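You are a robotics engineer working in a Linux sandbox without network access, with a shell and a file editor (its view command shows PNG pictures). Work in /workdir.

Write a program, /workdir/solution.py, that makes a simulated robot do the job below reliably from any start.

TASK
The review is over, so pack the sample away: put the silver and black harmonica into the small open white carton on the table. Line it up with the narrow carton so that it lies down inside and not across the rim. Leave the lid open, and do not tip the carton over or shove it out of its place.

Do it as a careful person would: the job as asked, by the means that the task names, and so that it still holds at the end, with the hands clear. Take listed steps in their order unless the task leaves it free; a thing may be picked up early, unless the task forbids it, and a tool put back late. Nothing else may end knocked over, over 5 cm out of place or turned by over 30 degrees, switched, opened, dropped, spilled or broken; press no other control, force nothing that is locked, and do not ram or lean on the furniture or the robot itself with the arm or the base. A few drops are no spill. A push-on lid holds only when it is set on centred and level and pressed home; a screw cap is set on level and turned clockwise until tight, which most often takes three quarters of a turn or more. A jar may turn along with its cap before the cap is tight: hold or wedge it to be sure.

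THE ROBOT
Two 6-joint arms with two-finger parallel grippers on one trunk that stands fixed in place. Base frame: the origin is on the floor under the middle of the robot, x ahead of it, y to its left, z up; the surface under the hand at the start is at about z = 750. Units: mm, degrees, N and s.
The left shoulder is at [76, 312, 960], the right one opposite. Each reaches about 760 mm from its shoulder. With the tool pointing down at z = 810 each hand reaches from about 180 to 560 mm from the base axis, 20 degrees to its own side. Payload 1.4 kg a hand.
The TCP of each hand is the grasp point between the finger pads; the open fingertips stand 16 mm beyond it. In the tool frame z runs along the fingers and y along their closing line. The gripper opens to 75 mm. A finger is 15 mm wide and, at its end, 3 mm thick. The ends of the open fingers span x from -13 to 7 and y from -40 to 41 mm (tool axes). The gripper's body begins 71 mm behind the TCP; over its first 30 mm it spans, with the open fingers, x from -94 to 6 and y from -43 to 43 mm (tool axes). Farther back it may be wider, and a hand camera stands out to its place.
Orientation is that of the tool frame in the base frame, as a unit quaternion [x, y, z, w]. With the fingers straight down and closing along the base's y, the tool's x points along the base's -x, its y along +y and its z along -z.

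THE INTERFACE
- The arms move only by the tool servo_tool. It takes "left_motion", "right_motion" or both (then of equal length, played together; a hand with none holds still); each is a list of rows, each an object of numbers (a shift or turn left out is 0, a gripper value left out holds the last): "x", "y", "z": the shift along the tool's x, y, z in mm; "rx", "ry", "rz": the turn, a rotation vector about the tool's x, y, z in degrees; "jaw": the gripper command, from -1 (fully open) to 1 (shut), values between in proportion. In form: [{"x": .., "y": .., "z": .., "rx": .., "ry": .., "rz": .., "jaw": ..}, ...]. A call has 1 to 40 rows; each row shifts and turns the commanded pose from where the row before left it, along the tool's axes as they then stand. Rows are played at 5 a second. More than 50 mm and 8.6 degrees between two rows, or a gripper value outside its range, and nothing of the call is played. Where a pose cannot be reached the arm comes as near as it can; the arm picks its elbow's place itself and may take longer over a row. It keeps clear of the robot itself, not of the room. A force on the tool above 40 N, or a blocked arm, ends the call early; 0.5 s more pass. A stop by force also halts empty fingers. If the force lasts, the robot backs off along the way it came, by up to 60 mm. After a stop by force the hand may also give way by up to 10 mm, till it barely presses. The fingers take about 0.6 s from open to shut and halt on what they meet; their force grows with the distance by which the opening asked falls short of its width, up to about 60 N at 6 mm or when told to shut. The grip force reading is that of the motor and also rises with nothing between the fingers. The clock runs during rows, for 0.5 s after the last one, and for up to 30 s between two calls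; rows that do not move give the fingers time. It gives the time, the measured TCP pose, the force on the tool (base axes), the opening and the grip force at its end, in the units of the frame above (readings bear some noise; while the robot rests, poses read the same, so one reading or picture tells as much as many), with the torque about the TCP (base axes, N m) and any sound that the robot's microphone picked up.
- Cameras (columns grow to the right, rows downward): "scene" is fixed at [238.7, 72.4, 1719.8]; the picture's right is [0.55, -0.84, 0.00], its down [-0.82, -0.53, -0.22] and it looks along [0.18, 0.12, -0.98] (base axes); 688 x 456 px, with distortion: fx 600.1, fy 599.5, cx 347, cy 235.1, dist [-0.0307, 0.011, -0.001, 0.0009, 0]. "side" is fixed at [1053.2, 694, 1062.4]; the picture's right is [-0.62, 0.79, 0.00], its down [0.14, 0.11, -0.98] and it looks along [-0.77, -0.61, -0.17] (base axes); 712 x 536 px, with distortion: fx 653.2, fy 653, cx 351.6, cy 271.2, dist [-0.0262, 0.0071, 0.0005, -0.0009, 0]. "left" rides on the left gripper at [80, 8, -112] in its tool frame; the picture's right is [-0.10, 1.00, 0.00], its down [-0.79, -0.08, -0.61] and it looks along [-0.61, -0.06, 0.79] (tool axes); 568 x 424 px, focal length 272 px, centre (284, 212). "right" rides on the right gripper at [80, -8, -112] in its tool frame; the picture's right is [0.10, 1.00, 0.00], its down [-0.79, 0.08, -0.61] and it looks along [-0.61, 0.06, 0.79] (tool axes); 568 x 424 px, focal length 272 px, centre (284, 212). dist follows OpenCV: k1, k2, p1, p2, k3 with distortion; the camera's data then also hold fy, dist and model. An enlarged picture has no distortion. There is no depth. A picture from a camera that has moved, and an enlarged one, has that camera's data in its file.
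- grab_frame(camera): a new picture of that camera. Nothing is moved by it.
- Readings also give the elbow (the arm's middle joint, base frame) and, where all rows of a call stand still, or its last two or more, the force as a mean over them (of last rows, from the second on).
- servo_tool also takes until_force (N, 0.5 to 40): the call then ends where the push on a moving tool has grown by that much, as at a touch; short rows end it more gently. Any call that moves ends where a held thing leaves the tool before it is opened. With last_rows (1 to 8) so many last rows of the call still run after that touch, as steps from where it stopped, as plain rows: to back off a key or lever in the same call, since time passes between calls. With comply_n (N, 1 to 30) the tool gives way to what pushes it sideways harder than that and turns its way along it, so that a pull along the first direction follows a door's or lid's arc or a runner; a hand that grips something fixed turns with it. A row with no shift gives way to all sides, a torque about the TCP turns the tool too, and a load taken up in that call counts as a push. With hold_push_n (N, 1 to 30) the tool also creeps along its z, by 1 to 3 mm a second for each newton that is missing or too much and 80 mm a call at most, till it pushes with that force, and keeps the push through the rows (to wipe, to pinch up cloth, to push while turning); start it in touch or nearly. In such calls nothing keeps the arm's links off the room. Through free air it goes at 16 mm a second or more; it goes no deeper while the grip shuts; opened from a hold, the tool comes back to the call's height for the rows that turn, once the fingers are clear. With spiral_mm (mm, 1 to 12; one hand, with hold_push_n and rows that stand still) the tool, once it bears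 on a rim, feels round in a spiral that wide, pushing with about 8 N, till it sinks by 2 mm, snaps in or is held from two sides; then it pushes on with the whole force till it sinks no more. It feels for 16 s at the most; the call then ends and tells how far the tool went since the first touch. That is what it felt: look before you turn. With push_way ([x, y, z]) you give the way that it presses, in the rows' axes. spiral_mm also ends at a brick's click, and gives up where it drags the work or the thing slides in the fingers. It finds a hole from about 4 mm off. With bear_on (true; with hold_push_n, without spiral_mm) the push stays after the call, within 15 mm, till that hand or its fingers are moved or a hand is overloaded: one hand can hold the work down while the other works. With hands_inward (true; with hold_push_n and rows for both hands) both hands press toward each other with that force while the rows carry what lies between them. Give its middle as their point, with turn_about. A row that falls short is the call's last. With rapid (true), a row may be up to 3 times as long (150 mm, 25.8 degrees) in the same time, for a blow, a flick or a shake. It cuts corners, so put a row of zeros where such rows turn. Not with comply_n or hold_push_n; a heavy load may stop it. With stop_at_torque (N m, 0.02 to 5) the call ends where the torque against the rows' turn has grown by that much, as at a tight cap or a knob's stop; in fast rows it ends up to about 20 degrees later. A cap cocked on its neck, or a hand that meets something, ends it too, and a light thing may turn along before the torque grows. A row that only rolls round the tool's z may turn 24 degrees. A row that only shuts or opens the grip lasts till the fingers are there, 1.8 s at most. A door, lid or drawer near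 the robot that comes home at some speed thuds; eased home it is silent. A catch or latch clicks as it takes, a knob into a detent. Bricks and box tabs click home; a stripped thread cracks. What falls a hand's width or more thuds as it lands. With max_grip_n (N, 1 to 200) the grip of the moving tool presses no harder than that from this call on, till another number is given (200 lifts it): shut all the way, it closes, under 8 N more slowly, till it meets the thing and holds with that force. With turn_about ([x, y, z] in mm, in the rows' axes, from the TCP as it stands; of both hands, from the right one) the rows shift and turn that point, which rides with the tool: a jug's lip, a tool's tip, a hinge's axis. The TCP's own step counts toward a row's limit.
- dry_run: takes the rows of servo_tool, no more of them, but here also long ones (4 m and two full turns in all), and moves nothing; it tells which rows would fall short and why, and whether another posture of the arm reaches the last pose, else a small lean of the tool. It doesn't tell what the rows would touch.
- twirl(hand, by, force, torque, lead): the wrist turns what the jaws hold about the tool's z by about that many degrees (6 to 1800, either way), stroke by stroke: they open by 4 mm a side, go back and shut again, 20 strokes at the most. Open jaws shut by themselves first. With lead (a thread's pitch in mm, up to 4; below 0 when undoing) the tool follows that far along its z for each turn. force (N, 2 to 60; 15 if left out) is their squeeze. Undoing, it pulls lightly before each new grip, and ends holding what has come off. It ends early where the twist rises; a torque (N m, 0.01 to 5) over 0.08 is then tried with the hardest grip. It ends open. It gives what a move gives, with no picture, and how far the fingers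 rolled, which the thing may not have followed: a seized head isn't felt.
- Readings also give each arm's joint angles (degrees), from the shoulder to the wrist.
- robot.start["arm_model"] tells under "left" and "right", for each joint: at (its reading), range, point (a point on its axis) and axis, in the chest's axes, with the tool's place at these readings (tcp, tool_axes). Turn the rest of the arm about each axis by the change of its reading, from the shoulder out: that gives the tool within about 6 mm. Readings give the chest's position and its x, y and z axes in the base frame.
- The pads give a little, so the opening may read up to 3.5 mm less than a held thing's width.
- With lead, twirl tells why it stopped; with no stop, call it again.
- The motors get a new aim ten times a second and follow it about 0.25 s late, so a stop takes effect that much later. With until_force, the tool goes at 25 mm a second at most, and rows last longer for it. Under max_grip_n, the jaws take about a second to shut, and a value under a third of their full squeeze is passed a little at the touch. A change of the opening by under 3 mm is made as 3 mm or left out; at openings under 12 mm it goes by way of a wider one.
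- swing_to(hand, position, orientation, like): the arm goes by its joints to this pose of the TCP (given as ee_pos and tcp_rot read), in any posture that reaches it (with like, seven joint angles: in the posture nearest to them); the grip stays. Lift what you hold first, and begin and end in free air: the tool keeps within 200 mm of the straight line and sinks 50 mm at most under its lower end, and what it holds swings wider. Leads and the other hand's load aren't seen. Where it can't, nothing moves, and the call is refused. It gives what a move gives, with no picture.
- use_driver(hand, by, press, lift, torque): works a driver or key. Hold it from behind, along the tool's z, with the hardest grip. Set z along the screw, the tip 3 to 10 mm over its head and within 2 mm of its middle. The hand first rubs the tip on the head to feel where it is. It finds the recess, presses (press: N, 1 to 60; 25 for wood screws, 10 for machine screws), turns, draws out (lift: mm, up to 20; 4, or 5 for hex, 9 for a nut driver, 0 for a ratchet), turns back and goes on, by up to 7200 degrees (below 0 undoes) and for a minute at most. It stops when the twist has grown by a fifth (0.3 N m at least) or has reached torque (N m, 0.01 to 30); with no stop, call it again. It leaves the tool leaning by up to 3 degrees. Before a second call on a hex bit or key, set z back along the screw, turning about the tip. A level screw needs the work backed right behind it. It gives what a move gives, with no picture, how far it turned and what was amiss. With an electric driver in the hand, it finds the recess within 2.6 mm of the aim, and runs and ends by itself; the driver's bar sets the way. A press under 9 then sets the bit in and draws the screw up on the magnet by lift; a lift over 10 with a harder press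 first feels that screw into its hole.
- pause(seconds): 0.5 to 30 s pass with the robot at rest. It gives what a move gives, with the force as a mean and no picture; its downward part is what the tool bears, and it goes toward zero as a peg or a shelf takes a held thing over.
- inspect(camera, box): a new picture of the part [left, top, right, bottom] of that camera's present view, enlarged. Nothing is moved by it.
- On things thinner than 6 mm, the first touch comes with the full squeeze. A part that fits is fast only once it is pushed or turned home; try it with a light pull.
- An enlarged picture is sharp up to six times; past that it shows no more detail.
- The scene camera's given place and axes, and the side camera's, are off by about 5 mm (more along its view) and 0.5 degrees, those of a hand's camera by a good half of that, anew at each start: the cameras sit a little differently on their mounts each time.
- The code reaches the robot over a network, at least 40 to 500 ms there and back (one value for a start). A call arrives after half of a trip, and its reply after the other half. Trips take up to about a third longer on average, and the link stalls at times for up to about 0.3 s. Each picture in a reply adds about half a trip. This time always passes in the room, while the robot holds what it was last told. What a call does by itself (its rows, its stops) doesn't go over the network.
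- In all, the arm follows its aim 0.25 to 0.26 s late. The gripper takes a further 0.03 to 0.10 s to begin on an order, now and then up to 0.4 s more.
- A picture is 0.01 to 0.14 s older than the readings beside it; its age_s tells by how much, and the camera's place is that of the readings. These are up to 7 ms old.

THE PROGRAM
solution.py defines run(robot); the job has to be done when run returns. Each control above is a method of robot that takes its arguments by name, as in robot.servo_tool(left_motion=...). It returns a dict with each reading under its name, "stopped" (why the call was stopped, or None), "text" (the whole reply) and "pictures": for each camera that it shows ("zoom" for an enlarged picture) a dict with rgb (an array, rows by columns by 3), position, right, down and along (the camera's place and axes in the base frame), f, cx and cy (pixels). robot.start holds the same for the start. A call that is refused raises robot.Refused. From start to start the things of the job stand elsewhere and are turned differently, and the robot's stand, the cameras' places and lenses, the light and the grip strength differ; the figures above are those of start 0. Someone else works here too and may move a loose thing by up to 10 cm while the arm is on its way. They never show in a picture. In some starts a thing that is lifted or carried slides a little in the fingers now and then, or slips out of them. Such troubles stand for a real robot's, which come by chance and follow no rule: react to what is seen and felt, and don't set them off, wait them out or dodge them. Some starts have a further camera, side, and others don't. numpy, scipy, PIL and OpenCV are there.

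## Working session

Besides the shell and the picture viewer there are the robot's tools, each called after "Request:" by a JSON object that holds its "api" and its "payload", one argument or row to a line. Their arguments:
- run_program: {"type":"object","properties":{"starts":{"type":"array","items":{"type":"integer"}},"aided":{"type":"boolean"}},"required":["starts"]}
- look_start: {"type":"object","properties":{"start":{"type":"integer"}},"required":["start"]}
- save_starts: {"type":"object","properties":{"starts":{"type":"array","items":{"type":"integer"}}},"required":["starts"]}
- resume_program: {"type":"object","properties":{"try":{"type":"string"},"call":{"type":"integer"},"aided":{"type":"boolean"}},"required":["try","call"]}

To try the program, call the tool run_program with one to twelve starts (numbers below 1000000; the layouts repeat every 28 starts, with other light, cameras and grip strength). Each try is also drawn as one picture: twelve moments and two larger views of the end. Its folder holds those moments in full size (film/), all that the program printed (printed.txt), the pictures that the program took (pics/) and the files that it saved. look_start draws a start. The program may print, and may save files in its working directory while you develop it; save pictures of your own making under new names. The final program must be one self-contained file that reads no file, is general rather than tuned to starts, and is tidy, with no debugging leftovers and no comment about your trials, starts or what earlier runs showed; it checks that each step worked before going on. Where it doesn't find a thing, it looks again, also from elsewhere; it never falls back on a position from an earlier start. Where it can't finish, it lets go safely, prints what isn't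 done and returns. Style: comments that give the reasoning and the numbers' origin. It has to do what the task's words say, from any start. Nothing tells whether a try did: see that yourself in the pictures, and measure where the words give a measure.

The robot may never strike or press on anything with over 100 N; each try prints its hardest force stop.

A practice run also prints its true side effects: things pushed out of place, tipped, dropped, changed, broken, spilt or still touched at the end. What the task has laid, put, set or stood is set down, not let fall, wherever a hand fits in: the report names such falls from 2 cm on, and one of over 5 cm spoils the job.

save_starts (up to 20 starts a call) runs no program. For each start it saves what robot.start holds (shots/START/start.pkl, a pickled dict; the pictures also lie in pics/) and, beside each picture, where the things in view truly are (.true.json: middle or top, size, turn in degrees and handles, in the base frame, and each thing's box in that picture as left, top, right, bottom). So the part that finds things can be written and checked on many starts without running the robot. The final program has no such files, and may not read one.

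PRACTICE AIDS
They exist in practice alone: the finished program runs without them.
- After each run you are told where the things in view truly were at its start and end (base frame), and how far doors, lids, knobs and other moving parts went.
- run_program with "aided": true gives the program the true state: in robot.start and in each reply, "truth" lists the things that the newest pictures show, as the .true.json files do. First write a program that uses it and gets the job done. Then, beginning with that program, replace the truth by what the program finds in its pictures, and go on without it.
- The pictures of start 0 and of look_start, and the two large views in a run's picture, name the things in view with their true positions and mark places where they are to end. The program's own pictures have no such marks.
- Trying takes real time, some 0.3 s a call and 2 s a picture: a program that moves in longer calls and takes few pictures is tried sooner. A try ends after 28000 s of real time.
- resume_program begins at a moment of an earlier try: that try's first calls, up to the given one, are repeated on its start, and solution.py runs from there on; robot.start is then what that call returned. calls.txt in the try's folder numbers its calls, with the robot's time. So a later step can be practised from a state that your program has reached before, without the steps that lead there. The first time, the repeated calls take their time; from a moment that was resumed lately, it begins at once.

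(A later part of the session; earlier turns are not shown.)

```bash
cd /workdir && cat src/b_vision.py
```

```text
# ------------------------------------------------------------------ shapes

def along_edges(edges, spacing=3.0):
    """Points along 3D edges, each with the piece of edge that it stands for."""
    points, pieces = [], []
    for a, b in edges:
        count = max(1, round(np.linalg.norm(b - a) / spacing))
        points.append(a + np.outer((np.arange(count) + 0.5) / count, b - a))
        pieces.append(np.tile((b - a) / count, (count, 1)))
    return np.concatenate(points), np.concatenate(pieces)


class LyingShape:
    """Hull of the harmonica's comb and two domed covers; origin in the middle, x along it."""

    height = HARMONICA[2]
    corners = mirrored((51, 10.8, 4), (50, 11.6, 4), (49, 10.8, 7.4),
                       (38, 12.6, 8.0), (38, 11.5, 9.7), (38, 7, 10.5))
    hull = ConvexHull(corners)

    def outline(self, eye):
        # Only the silhouette is used: the covers mirror, so inner edges wander.
        facing = self.hull.equations @ np.r_[eye, 1] > 0
        edges = [np.delete(self.hull.simplices[face], k)
                 for face in np.flatnonzero(facing)
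                 for k, other in enumerate(self.hull.neighbors[face]) if not facing[other]]
        return along_edges(self.corners[np.array(edges)], spacing=2.5)


class StandingShape:
    """The harmonica on its edge. The covers then mirror the cloth; only the comb shows well."""

    height = HARMONICA[1]
    corners = LyingShape.corners[:, [0, 2, 1]]

    def outline(self, eye):
        top = np.array([(-51, -4.5, 13), (51, -4.5, 13), (51, 4.5, 13), (-51, 4.5, 13)])
        edges = list(zip(top, np.roll(top, 1, axis=0)))
        for a, b in (top[[0, 3]], top[[1, 2]]):
            if eye[0] / a[0] > 1:  # this end faces the eye
                edges += [(a, a - 26 * Z), (b, b - 26 * Z), (a - 26 * Z, b - 26 * Z)]
        return along_edges(edges, spacing=2.0)


class CartonShape:
    """Walls, lid and tuck flap; origin under the middle, x along it, hinge at -y."""

    def __init__(self, lid_angle):
        self.lid_angle = lid_angle
        length, width, height = CARTON
        cos, sin = np.cos(np.radians(lid_angle)), np.sin(np.radians(lid_angle))
        corner = np.array([-length / 2, -width / 2, 0])
        hinge = corner + height * Z + 1.2 * X
        lid, flap = LID * np.array([0, cos, sin]), FLAP * np.array([0, sin, -cos])
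        # Each panel is a corner and its two sides. Lid and flap are a little shorter than the walls.
        self.panels = np.array([
            (corner, length * X, height * Z), (corner + width * Y, length * X, height * Z),
            (corner, width * Y, height * Z), (corner + length * X, width * Y, height * Z),
            (hinge, (length - 2.4) * X, lid), (hinge + lid + 5 * X, (length - 12.4) * X, flap)])
        edges = [(o + v, o + u + v) for o, u, v in self.panels] + [(o, o + u) for o, u, v in self.panels[:4]]
        for o, u, v in self.panels[[0, 1, 4]]:
            edges += [(o, o + v), (o + u, o + u + v)]
        self.points, self.pieces = along_edges(edges, spacing=4.0)
        on_rim = np.isclose(self.points[:, 2:], height) & np.isclose(abs(self.points), CARTON / 2)
        self.outward = np.sign(self.points) * on_rim

    def outline(self, eye):
        """The edge points that no panel hides from the eye."""
        rays = eye - self.points
        rays /= np.linalg.norm(rays, axis=1, keepdims=True)
        seen = np.ones(len(rays), bool)
        for o, u, v in self.panels:
            normal = np.cross(u, v)
            distance = (o - self.points) @ normal / (rays @ normal + 1e-9)
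            hit = self.points + distance[:, None] * rays - o
            a, b = hit @ u / (u @ u), hit @ v / (v @ v)
            seen &= ~((distance > 1.5) & (abs(a - 0.5) < 0.5) & (abs(b - 0.5) < 0.5))
        # The inner foot of a wall lies under the floor.
        low = self.points[:, 2] < FLOOR
        inward = np.all(abs(self.points[:, :2] + rays[:, :2]) <= CARTON[:2] / 2, axis=1)
        seen &= ~(low & inward)
        # Of a wall seen from outside, the rim shows 1 mm farther in, against the shaded inside.
        points = self.points - self.outward * ((rays * self.outward).sum(axis=1, keepdims=True) > 0)
        return points[seen], self.pieces[seen]

    def clearances(self, points):
        """Least distance of a set of points from each panel; the last two are lid and flap."""
        gaps = []
        for o, u, v in self.panels:
            offsets = points - o
            nearest = sum(np.clip(offsets @ side / (side @ side), 0, 1)[..., None] * side for side in (u, v))
            gaps.append(np.linalg.norm(offsets - nearest, axis=-1).min(axis=-1))
        return np.stack(gaps, -1)


class FingersShape:
    """The ends of both fingers as the hand's own camera sees them, in the tool frame."""

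    def __init__(self, gap):
        # Down the back of a finger, across its tip, and up the far edge of its pad.
        line = np.array([(5.5, 7.05, -10), (5.5, 2.45, 16), (5.5, 0, 16), (-11.2, 0, 10.5), (-19, 0, -4.4)])
        lines = [(line + gap / 2 * Y) * [1, sign, 1] for sign in (-1, 1)]
        self.edges = [edge for line in lines for edge in zip(line, line[1:])]

    def outline(self, eye):
        return along_edges(self.edges, spacing=1.0)


LYING, STANDING = LyingShape(), StandingShape()


# ---------------------------------------------------------------- pictures

def sample(image, pixels):
    pixels = np.asarray(pixels, np.float32)
    flat = pixels.reshape(len(pixels), -1, 2)
    values = cv2.remap(image, flat[..., 0], flat[..., 1], cv2.INTER_LINEAR,
                       borderMode=cv2.BORDER_REPLICATE)
    return values.reshape(pixels.shape[:-1] + image.shape[2:])


class Picture:
    """A picture without distortion, with its camera."""

    def __init__(self, data):
        self.eye = np.array(data["position"], float)
        self.axes = np.array([data["right"], data["down"], data["along"]], float)
        self.focal, self.centre = data["f"], np.array([data["cx"], data["cy"]])
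        self.size = np.array(data["rgb"].shape[1::-1])
        self.hidden = np.zeros(data["rgb"].shape[:2], np.uint8)
        # Logarithms make shade and exposure a matter of the first channel alone:
        # brightness, then green against magenta, then red against blue.
        r, g, b = np.moveaxis(np.log(data["rgb"].astype(np.float32) + 10), 2, 0)
        colour = np.dstack([(r + g + b) / 3, g - (r + b) / 2, (r - b) / 2])
        self.colour = cv2.GaussianBlur(colour, (0, 0), 0.9)

    def project(self, points):
        local = (points - self.eye) @ self.axes.T
        return self.centre + self.focal * local[..., :2] / np.maximum(local[..., 2:], 5.0)

    def shows(self, pixels):
        inside = np.all((pixels > 3) & (pixels < self.size - 4), axis=-1)
        return inside & (sample(self.hidden, pixels) == 0)

    def hide(self, corners, margin):
        """Leave a convex body, widened by a margin in pixels, out of all fits."""
        hull = cv2.convexHull(self.project(corners).round().astype(np.int32))
        cv2.fillConvexPoly(self.hidden, hull, 255)
        cv2.polylines(self.hidden, [hull], True, 255, 2 * margin + 1)

    def plain_contrast(self):
        """Colour with brightness played down, so that shadows make weak edges."""
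        return self.colour * np.float32([0.35, 1.2, 0.8])

    def silhouette_contrast(self, pose):
        """A picture of only 'table or not', for the harmonica expected at this pose."""
        angles, radii = np.meshgrid(np.radians(np.arange(0, 360, 4)), np.arange(30, 95, 5))
        ring = np.stack([radii * np.cos(angles), radii * np.sin(angles), 0 * radii], -1)
        pixels = self.project(pose[:3, 3] - HARMONICA[2] / 2 * Z + ring.reshape(-1, 3))
        pixels = pixels[self.shows(pixels)]
        if len(pixels) < 50:
            return self.plain_contrast()
        around = sample(self.colour, pixels)
        light, green, _ = np.moveaxis(self.colour, 2, 0)
        usual = np.median(around, axis=0)
        table = (((self.colour - usual) / [0.7, 0.06, 0.09]) ** 2).sum(axis=2) < 1
        # The cloth stays green in deep shade, also where its lit parts are burnt out.
        greenest = np.percentile(around[:, 1], 90)
        table |= (green > max(greenest - 0.075, 0.045)) & (light > usual[0] - 1.15)
        # The covers mirror the cloth in streaks up to 3 mm wide and have white
        # highlights: close the streaks and fill what is enclosed.
        width = 2 * round(2.0 * self.focal / np.linalg.norm(pose[:3, 3] - self.eye)) + 1
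        thing = cv2.morphologyEx((~table).astype(np.uint8), cv2.MORPH_CLOSE,
                                 cv2.getStructuringElement(cv2.MORPH_ELLIPSE, (width, width)))
        for hole in cv2.findContours(1 - thing, cv2.RETR_LIST, cv2.CHAIN_APPROX_SIMPLE)[0]:
            if cv2.contourArea(hole) < 60 * width ** 2:
                cv2.fillPoly(thing, [hole], 1)
        return 0.15 * cv2.GaussianBlur(thing.astype(np.float32), (0, 0), 1.2)[..., None]


# --------------------------------------------------------- fitting a shape

class Fitter:
    """Lays a shape's edges on the edges of a picture."""

    CLEAR_EDGE = 0.025  # contrast per pixel of a plain edge; grain gives about 0.004
    DIRECTIONS = 12

    def __init__(self, picture, contrast):
        self.picture = picture
        self.dx = cv2.Sobel(contrast, cv2.CV_32F, 1, 0, scale=1 / 8).reshape(contrast.shape)
        self.dy = cv2.Sobel(contrast, cv2.CV_32F, 0, 1, scale=1 / 8).reshape(contrast.shape)
        self.rng = np.random.default_rng(0)

    def strength(self, dx, dy, nx, ny):
        """How much more the picture changes across an edge than along it."""
        across = np.sqrt(((dx * nx + dy * ny) ** 2).sum(axis=-1))
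        along = np.sqrt(((dx * ny - dy * nx) ** 2).sum(axis=-1))
        return np.maximum(across - along, 0) / self.CLEAR_EDGE

    def edges(self, shape, pose):
        """Visible edge points: in the shape, in the picture, their normals and lengths."""
        points, pieces = shape.outline(np.linalg.solve(pose, np.r_[self.picture.eye, 1])[:3])
        pixels = self.picture.project(apply(pose, points))
        runs = self.picture.project(apply(pose, points + pieces)) - pixels
        lengths = np.linalg.norm(runs, axis=1) + 1e-6
        normals = runs[:, ::-1] * [1, -1] / lengths[:, None]
        seen = self.picture.shows(pixels)
        return points[seen], pixels[seen], normals[seen], np.minimum(lengths[seen], 8.0)

    def profiles(self, pixels, normals, offsets):
        """Edge strength at offsets across each edge point."""
        lines = pixels[:, None] + offsets[:, None] * normals[:, None]
        nx, ny = normals.T[:, :, None, None]
        strength = self.strength(sample(self.dx, lines), sample(self.dy, lines), nx, ny)
        return strength * self.picture.shows(lines)

    def support(self, shape, pose):
        """The share of the shape's visible edges that the picture has, from 0 to 1."""
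        _, pixels, normals, lengths = self.edges(shape, pose)
        if len(pixels) < 15:
            return 0.0
        found = self.profiles(pixels, normals, np.arange(-1.0, 1.5)).max(axis=1)
        return float(np.average(np.minimum(found, 1), weights=lengths))

    def refine(self, shape, pose, guess, spread):
        """Gauss-Newton steps to the nearest edges, held to the guess by its spread."""
        for reach in (8, 6, 5, 4, 3, 3, 2.5):
            points, pixels, normals, lengths = self.edges(shape, pose)
            if len(points) < 15:
                break
            offsets = np.arange(-reach, reach + 0.1, 0.5)
            profiles = self.profiles(pixels, normals, offsets)
            best = (np.sqrt(profiles) * np.exp(-0.5 * (offsets / reach) ** 2)).argmax(axis=1)
            misses = offsets[best]
            # Errors of the shape are shared by neighbours: 30 px of edge count as one reading.
            trust = np.minimum(profiles[np.arange(len(best)), best], 1) * lengths / 30
            moved = self.picture.project(apply(nudged(pose, 0.1 * np.eye(6)), points))
            slopes = (((moved - pixels) * normals).sum(axis=-1) / 0.1).T
            astray = step_between(guess, pose)
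            step = np.zeros(6)
            for _ in range(3):
                weights = trust / (1 + ((misses - slopes @ step) / (0.4 * reach)) ** 2) ** 2
                normal = (slopes.T * weights) @ slopes + np.diag(spread ** -2)
                step = np.linalg.solve(normal, (slopes.T * weights) @ misses - astray / spread ** 2)
            pose = nudged(pose, step)
        return pose

    def candidates(self, shape, guess, spread):
        """Distinct likely poses, from random poses narrowed down in three rounds."""
        points, pixels, normals, lengths = self.edges(shape, guess)
        if len(points) < 15:
            return []
        chosen = self.rng.choice(len(points), 90, p=lengths / lengths.sum())
        points, normals = points[chosen], normals[chosen]
        angles = np.arange(self.DIRECTIONS) * np.pi / self.DIRECTIONS
        layers = abs(normals @ [np.cos(angles), np.sin(angles)]).argmax(axis=1)
        maps = [np.minimum(self.strength(self.dx, self.dy, np.float32(np.cos(a)), np.float32(np.sin(a))), 1)
                for a in angles]
        steps = self.rng.normal(size=(20000, 6)) * 1.2
        for slack, scatter in ((4, 0.3), (2, 0.12), (1, 0)):
            disc = cv2.getStructuringElement(cv2.MORPH_ELLIPSE, (2 * slack + 1,) * 2)
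            wide = np.array([cv2.GaussianBlur(cv2.dilate(m, disc), (0, 0), slack) for m in maps])
            wide[:, self.picture.hidden > 0] = 0.3  # neither for nor against
            pixels = self.picture.project(apply(nudged(guess, steps * spread), points))
            column, row = np.moveaxis(np.clip(pixels, 0, self.picture.size - 1).astype(int), 2, 0)
            merit = wide[layers, row, column].mean(axis=1) - self.oddness(steps)
            order = np.argsort(-merit)[:200]
            steps, pixels = steps[order], pixels[order]
            if scatter:
                steps = np.repeat(steps, 40, axis=0) + self.rng.normal(size=(8000, 6)) * scatter
        kept = []
        for k in range(len(steps)):
            if all(np.linalg.norm(pixels[k] - pixels[j], axis=1).mean() > 4 for j in kept):
                kept.append(k)
        return list(nudged(guess, steps[kept[:5]] * spread))

    @staticmethod
    def oddness(steps):
        """Price of straying from the guess; steps are in units of its spread."""
        return 0.004 * (steps ** 2).sum(axis=-1)

    def fit(self, shape, guess, spread):
        """Best pose near the guess, and its support.

        spread is the guess's uncertainty: mm along, then degrees about, the shape's axes.
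        """
        spread = np.asarray(spread, float)
        poses = [self.refine(shape, pose, guess, spread)
                 for pose in [guess] + self.candidates(shape, guess, spread)]
        pose = max(poses, key=lambda p: self.support(shape, p) - self.oddness(step_between(guess, p) / spread))
        return pose, self.support(shape, pose)


# ------------------------------------------------------- the view from above

def patches(picture, size, gap, height, brightness):
    """Places (x, y, yaw) where an uncoloured oblong lies on the coloured table, best first.

    Harmonica and carton are grey or white. Against grey, the cloth is 0.12 greener; against
    the cloth, the wood is 0.3 redder. The oblong covers size and ends within gap of it;
    brightness is the range of its log brightness against the cloth's.
    """
    light, green, _ = np.moveaxis(picture.colour, 2, 0)
    cloth = (green > 0.05) & (light > np.median(light))
    usual = np.median(picture.colour[cloth], axis=0) if cloth.any() else np.float32([5.2, 0.12, 0])
    light, green, red = np.moveaxis(picture.colour - usual, 2, 0)
    # The harmonica's comb is red too, but only 8 mm wide.
    width = 2 * round(8 * picture.focal / (picture.eye[2] - TABLE_Z)) + 1
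    wood = cv2.morphologyEx(red, cv2.MORPH_OPEN, np.ones((width, width)))
    ground = np.clip(np.maximum((green + 0.085) / 0.05, (wood - 0.14) / 0.08), 0, 1)
    layers = np.dstack([ground, light])

    # For each yaw the picture is redrawn as a turned map of the plane at that height.
    cell, middle = 2.5, np.array([550.0, 0.0])
    cells = np.stack(np.meshgrid(*[np.arange(-240, 240)] * 2), -1) * cell
    long, wide, gap = (np.r_[size, gap] / cell).round().astype(int)
    found = []
    for yaw in range(0, 180, 6):
        places = middle + cells @ turn(Z, yaw)[:2, :2].T
        pixels = picture.project(np.dstack([places, np.full(cells.shape[:2], TABLE_Z + height)]))
        plan = sample(layers, pixels)
        inner = cv2.blur(plan, (long, wide))
        flank, end = cv2.blur(plan[..., 0], (long, 3)), cv2.blur(plan[..., 0], (3, wide))
        sides = [np.roll(flank, sign * (wide // 2 + gap), axis=0) for sign in (-1, 1)]
        sides += [np.roll(end, sign * (long // 2 + gap), axis=1) for sign in (-1, 1)]
        # One side may be lost, where the thing lies against another.
        merit = (1 - inner[..., 0]) ** 2 * np.mean(sides, axis=0) ** 2
        merit *= (inner[..., 1] > brightness[0]) & (inner[..., 1] < brightness[1])
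        merit *= picture.shows(pixels) & (abs(places[..., 0] - 520) < 270)  # the depth that the arms serve
        peaks = (merit == cv2.dilate(merit, np.ones((15, 15)))) & (merit > 0.2)
        found += [(m, *place, yaw) for m, place in zip(merit[peaks], places[peaks])]
    kept = []
    for _, x, y, yaw in sorted(found, reverse=True):
        if all(np.hypot(x - other[0], y - other[1]) > 35 for other in kept):
            kept.append((x, y, yaw))
    return kept[:4]
```

```bash
cd /workdir && cat src/c_arm.py && cat src/z_dev.py
```

```text
# --------------------------------------------------------------- the hands

def finger_points(gap, sign):
    """Points on the edges of one finger's wedge, in the tool frame."""
    z = np.arange(-66, 17, 82 / 14)
    far, thick = (np.interp(z, (-66, -35, -6, 16), sizes) for sizes in ((-46, -28, -12, 1), (25, 14, 7.2, 3)))
    return np.concatenate([np.column_stack(np.broadcast_arrays(x, sign * (gap / 2 + y), z))
                           for x in (far, 7) for y in (0, thick)])


BODY = np.array(list(itertools.product((-94, -44, 6), (-46, 0, 46), (-100, -66))), float)
CAMERA_BOX = np.array([80, 0, -112]) + mirrored((18, 24, 18))


def hand_points(gap):
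    return np.concatenate([finger_points(gap, -1), finger_points(gap, 1), BODY, CAMERA_BOX])


# Links of both arms, from robot.start["arm_model"] turned back to zero.
SHOULDER_OUT, UPPER_ARM, WRIST_LINK = 20.0, 264.0, 74.0
FOREARM = np.array([-60.0, 0.0, 245.1])
WRIST_TO_TCP = np.array([44.0, 0.0, 166.3])
JOINT_LOW = np.array([-140, -88, 2, -88, -88, -118])
JOINT_HIGH = np.array([140, 118, 175, 88, 88, 118])


def pose_for(foot, joints):
    """Forward kinematics; foot is the first joint's axis at shoulder height."""
    pose = shift(foot)
    links = (SHOULDER_OUT * X, UPPER_ARM * Z, FOREARM, WRIST_LINK * Z, 0 * Z, WRIST_TO_TCP)
    for axis, angle, link in zip((Z, Y, Y, Y, X, Z), np.moveaxis(joints, -1, 0), links):
        pose = pose @ turn(axis, angle) @ shift(link)
    return pose


def joints_for(foot, poses):
    """Inverse kinematics: joint angles, and the mm of stretch that are left."""
    axes = poses[..., :3, :3]
    wrist = poses[..., :3, 3] - axes @ WRIST_TO_TCP - foot
    swing = np.arctan2(wrist[..., 1], wrist[..., 0])
    axes = turn(Z, -np.degrees(swing))[..., :3, :3] @ axes
    dip = np.arctan2(axes[..., 0, 2], axes[..., 2, 2]) % (2 * np.pi)
    sideways = -np.arcsin(np.clip(axes[..., 1, 2], -1, 1))
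    twist = np.arctan2(axes[..., 1, 0], axes[..., 1, 1])
    out = np.hypot(wrist[..., 0], wrist[..., 1]) - SHOULDER_OUT - WRIST_LINK * np.sin(dip)
    up = wrist[..., 2] - WRIST_LINK * np.cos(dip)
    span, forearm = np.hypot(out, up), np.linalg.norm(FOREARM)
    bend = np.arccos(np.clip((span ** 2 - UPPER_ARM ** 2 - forearm ** 2) / (2 * UPPER_ARM * forearm), -1, 1))
    shoulder = np.arctan2(out, up) - np.arctan2(forearm * np.sin(bend), UPPER_ARM + forearm * np.cos(bend))
    elbow = bend - np.arctan2(FOREARM[0], FOREARM[2])
    joints = np.stack([swing, shoulder, elbow, dip - shoulder - elbow, sideways, twist], -1)
    return np.degrees(joints), UPPER_ARM + forearm - span


class Arm:
    """One arm, with what has been learnt about its errors.

    Friction leaves each joint short of its command on the side it came from, so the
    command is set ahead by that much. The hand also points a few degrees off its
    reading; skew is that turn about the TCP, and all poses in and out allow for it.
    """

    # Degrees by which the joints trail in slow moves; the shoulder's is 8 mm at the hand.
    FRICTION = np.array([0.18, 0.85, 0.35, 0.2, 0.4, 0.25])
    # Degrees by which they sag under the harmonica, 6 mm at the hand.
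    SAG = np.array([0, 0.4, 0.3, 0.1, 0, 0])

    def __init__(self, robot, name):
        self.robot, self.name, self.reply = robot, name, robot.start
        points = np.array(robot.start["arm_model"][name]["point"])
        self.foot = np.array(robot.start["chest position"]) + [*points[0, :2], points[1, 2]]
        self.skew = np.eye(3)
        self.camera_error, self.camera_support = np.zeros(3), 0.6  # in the tool frame
        self.loaded = False
        self.command = self.reading
        self.lead = np.array([-self.FRICTION, self.FRICTION])  # for going down, and up, in angle
        self.way = np.zeros(6)                                 # from -1 to 1: how each joint last went

    @property
    def reading(self):
        pose = shift(self.reply[f"{self.name}_ee_pos"])
        pose[:3, :3] = Rotation.from_quat(self.reply[f"{self.name}_tcp_rot"]).as_matrix()
        return pose

    @property
    def pose(self):
        pose = self.reading
        pose[:3, :3] = self.skew @ pose[:3, :3]
        return pose

    @property
    def gap(self):
        return self.reply[f"{self.name}_finger_gap"]

    def solve(self, poses):
        read = np.array(poses)
        read[..., :3, :3] = self.skew.T @ read[..., :3, :3]
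        return joints_for(self.foot, read)

    def strain(self, poses):
        """Cost of being near full stretch or a joint's end; infinite beyond them."""
        joints, stretch = self.solve(poses)
        room = np.minimum(joints - JOINT_LOW, JOINT_HIGH - joints).min(axis=-1)
        cost = (np.maximum(25 - stretch, 0) / 8) ** 2 + (np.maximum(12 - room, 0) / 5) ** 2
        return np.where((stretch > 4) & (room > 2.5), cost, np.inf)

    def within_reach(self, pose):
        """The pose, drawn level toward the shoulder if the arm is too short for it."""
        for _ in range(4):
            wrist = apply(pose, -WRIST_TO_TCP[None])[0]
            inward = (self.foot - wrist) * [1, 1, 0]
            pose = shift(inward / np.linalg.norm(inward) * max(4 - self.solve(pose)[1], 0)) @ pose
        return pose

    def path(self, start, end, step):
        """Poses from start to end: the TCP goes straight, the hand turns as its joints allow."""
        ends = self.solve(np.array([start, end]))[0]
        count = int(np.ceil(max(np.linalg.norm(end[:3, 3] - start[:3, 3]) / step,
                                abs(ends[1] - ends[0]).max() / 5.5, 1)))
        shares = np.arange(1, count + 1)[:, None] / count
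        poses = pose_for(self.foot, ends[0] + shares * (ends[1] - ends[0]))
        poses[:, :3, :3] = self.skew @ poses[:, :3, :3]
        poses[:, :3, 3] = start[:3, 3] + shares * (end[:3, 3] - start[:3, 3])
        return np.array([self.within_reach(pose) for pose in poses])

    def play(self, rows, **options):
        for first in range(0, len(rows), 40):
            self.reply = self.robot.servo_tool(**{f"{self.name}_motion": rows[first:first + 40]}, **options)
            if self.reply["stopped"]:
                # The command then stays about where the hand is.
                self.command, self.way = self.reading, np.zeros(6)
                raise Setback(f"the {self.name} arm was stopped: {self.reply['stopped']}")

    def move(self, target, step=25.0, gap=None, touching=False):
        """Go to a pose in rows of step mm; touching says that something may hold it up."""
        joints = joints_for(self.foot, self.reading)[0]
        rows = []
        for aim in self.solve(self.path(self.pose, self.within_reach(target), step))[0]:
            self.way = np.clip(self.way + (aim - joints) / 0.08, -1, 1)
            joints = aim
            lead = self.lead.mean(axis=0) + self.way * np.diff(self.lead, axis=0)[0] / 2
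            command = pose_for(self.foot, joints + lead - self.loaded * self.SAG)
            rows += self.rows_to(command)
        rows.append({"x": 0.0})  # time to come to rest
        if gap is not None:
            rows[0]["jaw"] = 1 - 2 * gap / FULL_GAP
        self.play(rows)
        if not touching:
            self.learn_friction(joints)

    def rows_to(self, command):
        """Rows that bring the command to this pose, each within the limits for a row."""
        step = step_between(self.command, command)
        parts = int(max(np.linalg.norm(step[:3]) / 45, np.linalg.norm(step[3:]) / 8)) + 1
        rows = []
        for pose in nudged(self.command, np.outer(np.arange(1, parts + 1) / parts, step)):
            row = step_between(self.command, pose)
            rows.append(dict(zip(("x", "y", "z", "rx", "ry", "rz"), row.tolist())))
            self.command = pose
        return rows

    def learn_friction(self, aim):
        joints = joints_for(self.foot, self.reading)[0]
        shares = np.array([1 - self.way, 1 + self.way]) / 2
        self.lead += 0.9 * shares * np.clip(aim - joints, -1.0, 1.0)
        usual = np.array([-self.FRICTION, self.FRICTION])
        self.lead = np.clip(self.lead, usual - 1.2, usual + 1.2)
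        self.lead[1] = np.maximum(self.lead[1], self.lead[0])
        # A larger difference is no friction: the command is not where it was thought to be.
        trail = joints_for(self.foot, self.command)[0] - joints
        if np.any(abs(trail) > self.FRICTION + 2.5):
            self.command = pose_for(self.foot, joints + (shares * self.lead).sum(axis=0))

    def set_gap(self, gap, **options):
        # The fingers may take 0.5 s to begin and 1 s to shut.
        self.play([{"jaw": 1 - 2 * gap / FULL_GAP}] * 4, **options)

    def park(self):
        """Rise, then draw back in front of the shoulder, out of the scene camera's view."""
        target = shift(self.foot + [200, 0.07 * self.foot[1], 40]) @ turn(Y, 180)
        rise = TABLE_Z + 130 - self.pose[2, 3]
        if rise > 5:
            self.move(shift(rise * Z) @ self.pose, step=12)
        if np.linalg.norm(self.pose[:3, 3] - target[:3, 3]) > 25:
            self.move(target, step=35, gap=FULL_GAP)

    def look(self):
        """A picture from the hand's camera, placed by all that is known, with the hand masked."""
        picture = take_picture(self.robot, self.name)
        tcp = self.pose[:3, 3]
        picture.eye = tcp + self.skew @ (picture.eye - tcp)
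        picture.axes = picture.axes @ self.skew.T
        if not self.loaded:
            # Where the fingers show tells how far the camera sits off its given place.
            # The clearest view of them counts; they are dark, so brightness is enough.
            fitter = Fitter(picture, 0.15 * picture.colour[..., :1])
            fingers, support = fitter.fit(FingersShape(self.gap), self.pose, [4, 3, 5, 0.01, 0.01, 0.01])
            if support > self.camera_support:
                self.camera_error, self.camera_support = -step_between(self.pose, fingers)[:3], support
        picture.eye += self.pose[:3, :3] @ self.camera_error
        for part in (finger_points(self.gap, -1), finger_points(self.gap, 1), BODY):
            picture.hide(apply(self.pose, part), 4)
        return picture

    def level(self, seen, yaw):
        """Learn the skew from a thing that truly lies level at this yaw; returns its pose."""
        level = turn(Z, yaw)
        change = level[:3, :3] @ seen[:3, :3].T
        self.skew = change @ self.skew
        tcp = self.pose[:3, 3]
        level[:3, 3] = tcp + change @ (seen[:3, 3] - tcp)
        return level


def take_picture(robot, camera, around=None):
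    """A camera's whole view, or the part round a place at 2.2 px a mm. Neither is distorted."""
    whole = Picture(robot.start["pictures"][camera]) if around is not None else None
    size = np.array(robot.start["pictures"][camera]["rgb"].shape[1::-1])
    box = [0, 0, *size]
    if around is not None:
        part = size * np.clip(whole.focal / np.linalg.norm(around - whole.eye) / 2.2, 1 / 6, 1)
        corner = np.clip(whole.project(around) - part / 2, 0, size - part)
        box = [*corner, *(corner + part)]
    return Picture(robot.inspect(camera=camera, box=[int(edge) for edge in box])["pictures"]["zoom"])


# ==== DEV ====
import pickle as _pk, time as _tm, sys as _sys, traceback as _tb
_LOG=open('log.txt','w'); _FITS=[]; _TRUTH=[None]; _N=[0]; _PICS=[]; _MOVES=[]
np.set_printoptions(precision=1,suppress=True,linewidth=200)
import builtins as _bi
def _log(*a): _bi.print(*a,file=_LOG,flush=True)
def _tr():
    if not _TRUTH[0]: return ''
    T={t['name']:t for t in _TRUTH[0]}
    return ' '.join(f"{n[0].upper()}{T[n]['centre']}y{T[n].get('yaw')}t{T[n].get('tilt')}" for n in('harmonica','carton') if n in T)
class _Robot:
    def __init__(s,r): s._r=r; s.start=r.start; s.Refused=r.Refused
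    def __getattr__(s,n):
        f=getattr(s._r,n)
        def g(**k):
            r=f(**k); _N[0]+=1
            if r.get('truth'): _TRUTH[0]=r['truth']
            if r.get('stopped'): _log('  STOP',r['stopped'],r['text'][:300])
            return r
        return g
_pinit=Picture.__init__
def _pi(s,d): _pinit(s,d); s.data=d
Picture.__init__=_pi
_fit=Fitter.fit
def _f(s,shape,guess,spread):
    P,sup=_fit(s,shape,guess,spread); who=_sys._getframe(1).f_code.co_name
    if who=='look': return P,sup
    if who in('follow_harmonica','identify_harmonica','<listcomp>'): who=_sys._getframe(2).f_code.co_name
    _log(f'[{_N[0]}] fit{len(_FITS)} {who} {getattr(shape,"lid_angle","S" if shape is STANDING else "H")} sup {sup:.2f} at {P[:3,3]} yaw {yaw_of(P):.1f} d {step_between(guess,P)} {_tr()}')
    if not _PICS or _PICS[-1]['data'] is not s.picture.data:
        _PICS.append(dict(data=s.picture.data,eye=s.picture.eye,axes=s.picture.axes))
    _FITS.append(dict(who=who,pic=len(_PICS)-1,hidden=cv2.imencode('.png',s.picture.hidden)[1],lid=getattr(shape,'lid_angle',None),standing=shape is STANDING,guess=guess,spread=spread,pose=P,sup=sup,truth=_TRUTH[0],tool=_JOB[0].arm.pose,gap=_JOB[0].arm.gap,held=_JOB[0].held))
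    return P,sup
Fitter.fit=_f
_move=Arm.move
def _m(s,target,*a,**k):
    q0=joints_for(s.foot,s.reading)[0]; c0=joints_for(s.foot,s.command)[0]
    try: _move(s,target,*a,**k)
    finally:
        t=s.within_reach(target)
        _MOVES.append(dict(who=_sys._getframe(1).f_code.co_name,arm=s.name,q0=q0,c0=c0,aim=s.solve(t)[0],c=joints_for(s.foot,s.command)[0],q=joints_for(s.foot,s.reading)[0],way=s.way.copy(),loaded=s.loaded,miss=(s.pose-t)[:3,3],touch=k.get('touching',False)))
        _log(f'[{_N[0]}] t{s.reply["clock"]:.0f} {_sys._getframe(1).f_code.co_name} {s.name} to {target[:3,3]} short {np.linalg.norm((t-target)[:3,3]):.0f} miss {(s.pose-t)[:3,3]} rot {step_between(t,s.pose)[3:]} gap {s.gap} F {s.reply[s.name+"_contact_force"]} skew {Rotation.from_matrix(s.skew).as_rotvec(degrees=True)} cam {s.camera_error}')
Arm.move=_m
_pg=plan_grasp
def plan_grasp(arm,h,c,*a,**k):
    r=_pg(arm,h,c,*a,**k); g=r[2]
    _log(f'plan {arm.name} cost {r[0]:.1f} yaw {yaw_of(r[1]):.0f} tips {apply(g,TIP[None])[0]} pitch {np.degrees(np.arcsin(g[0,2])):.0f} roll {np.degrees(np.arctan2(g[2,1],g[1,1])):.0f}')
    return r
_pp=Job.plan_place
def _p(s):
    r=_pp(s); g=squared(s.held); seat=r@np.linalg.inv(g)
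    _log(f'seat {seat[:3,3]} rot {Rotation.from_matrix(seat[:3,:3]).as_rotvec(degrees=True)} tips {apply(g,TIP[None])[0]} pitch {np.degrees(np.arcsin(g[0,2])):.0f} cock {step_between(np.linalg.inv(g),s.held)}')
    return r
Job.plan_place=_p
_sg=Arm.set_gap
def _g(s,gap,**k):
    _sg(s,gap,**k); _log(f'[{_N[0]}] set_gap {gap:.1f} -> {s.gap} f {s.reply[s.name+"_grasp_force"]}')
    if _sys._getframe(1).f_code.co_name=='release' and gap>0:
        J=_JOB[0]; t=np.linalg.inv(J.carton.pose)@s.pose
        pred=40-0.38*(CARTON[2]-apply(t,TIP[None])[0,2])/-t[2,2]
        _log(f'RELEASE tips {apply(t,TIP[None])[0]} room {pred:.1f} harm {(t@J.held)[:3,3]} {_tr()}')
        if _PROBE:
            _sg(s,42); g=s.gap; _log(f'PROBE {g} pred {pred:.1f} diff {g-pred:.1f}'); _sg(s,min(gap,g-2))
Arm.set_gap=_g
_de=Job.descend
def _d(s,*a,**k):
    r=_de(s,*a,**k); _log('DESCEND miss',r); return r
Job.descend=_d
_fl=fit_lid
def fit_lid(*a):
    r=_fl(*a); _log(f'LID {r[0].lid_angle} sup {r[2]:.2f} at {r[1][:3,3]} yaw {yaw_of(r[1]):.1f}'); return r
_print=print
def print(*a):
    _log('PRINT',*a)
    if a[0]!='inside': _print(*a)
_ca=Job.carry; _DROPPED=[]
class _End(Exception): pass
def _c(s,target):
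    t=np.linalg.inv(s.carton.pose)@target
    if _DROP and not _DROPPED and abs(t[1,3])<15 and _sys._getframe(1).f_code.co_name=='place':
        import os; n=int(os.getcwd().split('start')[-1]) if 'start' in os.getcwd() else int(abs(s.robot.start['left_joint angles'][0]*10))
        y=_DROP[(n//28)%len(_DROP)]; _DROPPED.append(y)
        s.arm.move(s.carton.pose@shift([0,y,0])@t); s.arm.set_gap(45); s.arm.loaded=False; s.held=None
        take_picture(s.robot,'side'); _log('DROP',y,_tr()); _bi.print('DROP',y,_tr())
        raise Setback('dropped on purpose')
    _ca(s,target)
Job.carry=_c
_pi0=Job.pick
def _pk2(s,*a):
    if _DROPPED and _STOP: raise _End()
    _pi0(s,*a)
Job.pick=_pk2
_vw=Job.views
def _v(s):
    for k,v in enumerate(_vw(s)):
        if k>=_SKIP: yield v
        if _DROPPED and _STOP: raise _End()
Job.views=_v
_JOB=[None]; _ji=Job.__init__
def _j(s,r): _ji(s,r); _JOB[0]=s
Job.__init__=_j
_si=Setback.__init__
def _s(s,*a): Exception.__init__(s,*a); _log('SETBACK',*a)
Setback.__init__=_s
_run=run
def run(robot):
    try: _run(_Robot(robot))
    except _End: pass
    except Exception: _log(_tb.format_exc()); _bi.print("CRASH, see log")
    finally:
        for p in _PICS:
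            p['data']=dict(p['data']); p['data']['rgb']=cv2.imencode('.png',p['data']['rgb'])[1]
        _pk.dump((_PICS,_FITS),open('fits.pkl','wb')); _pk.dump(_MOVES,open('moves.pkl','wb'))
```

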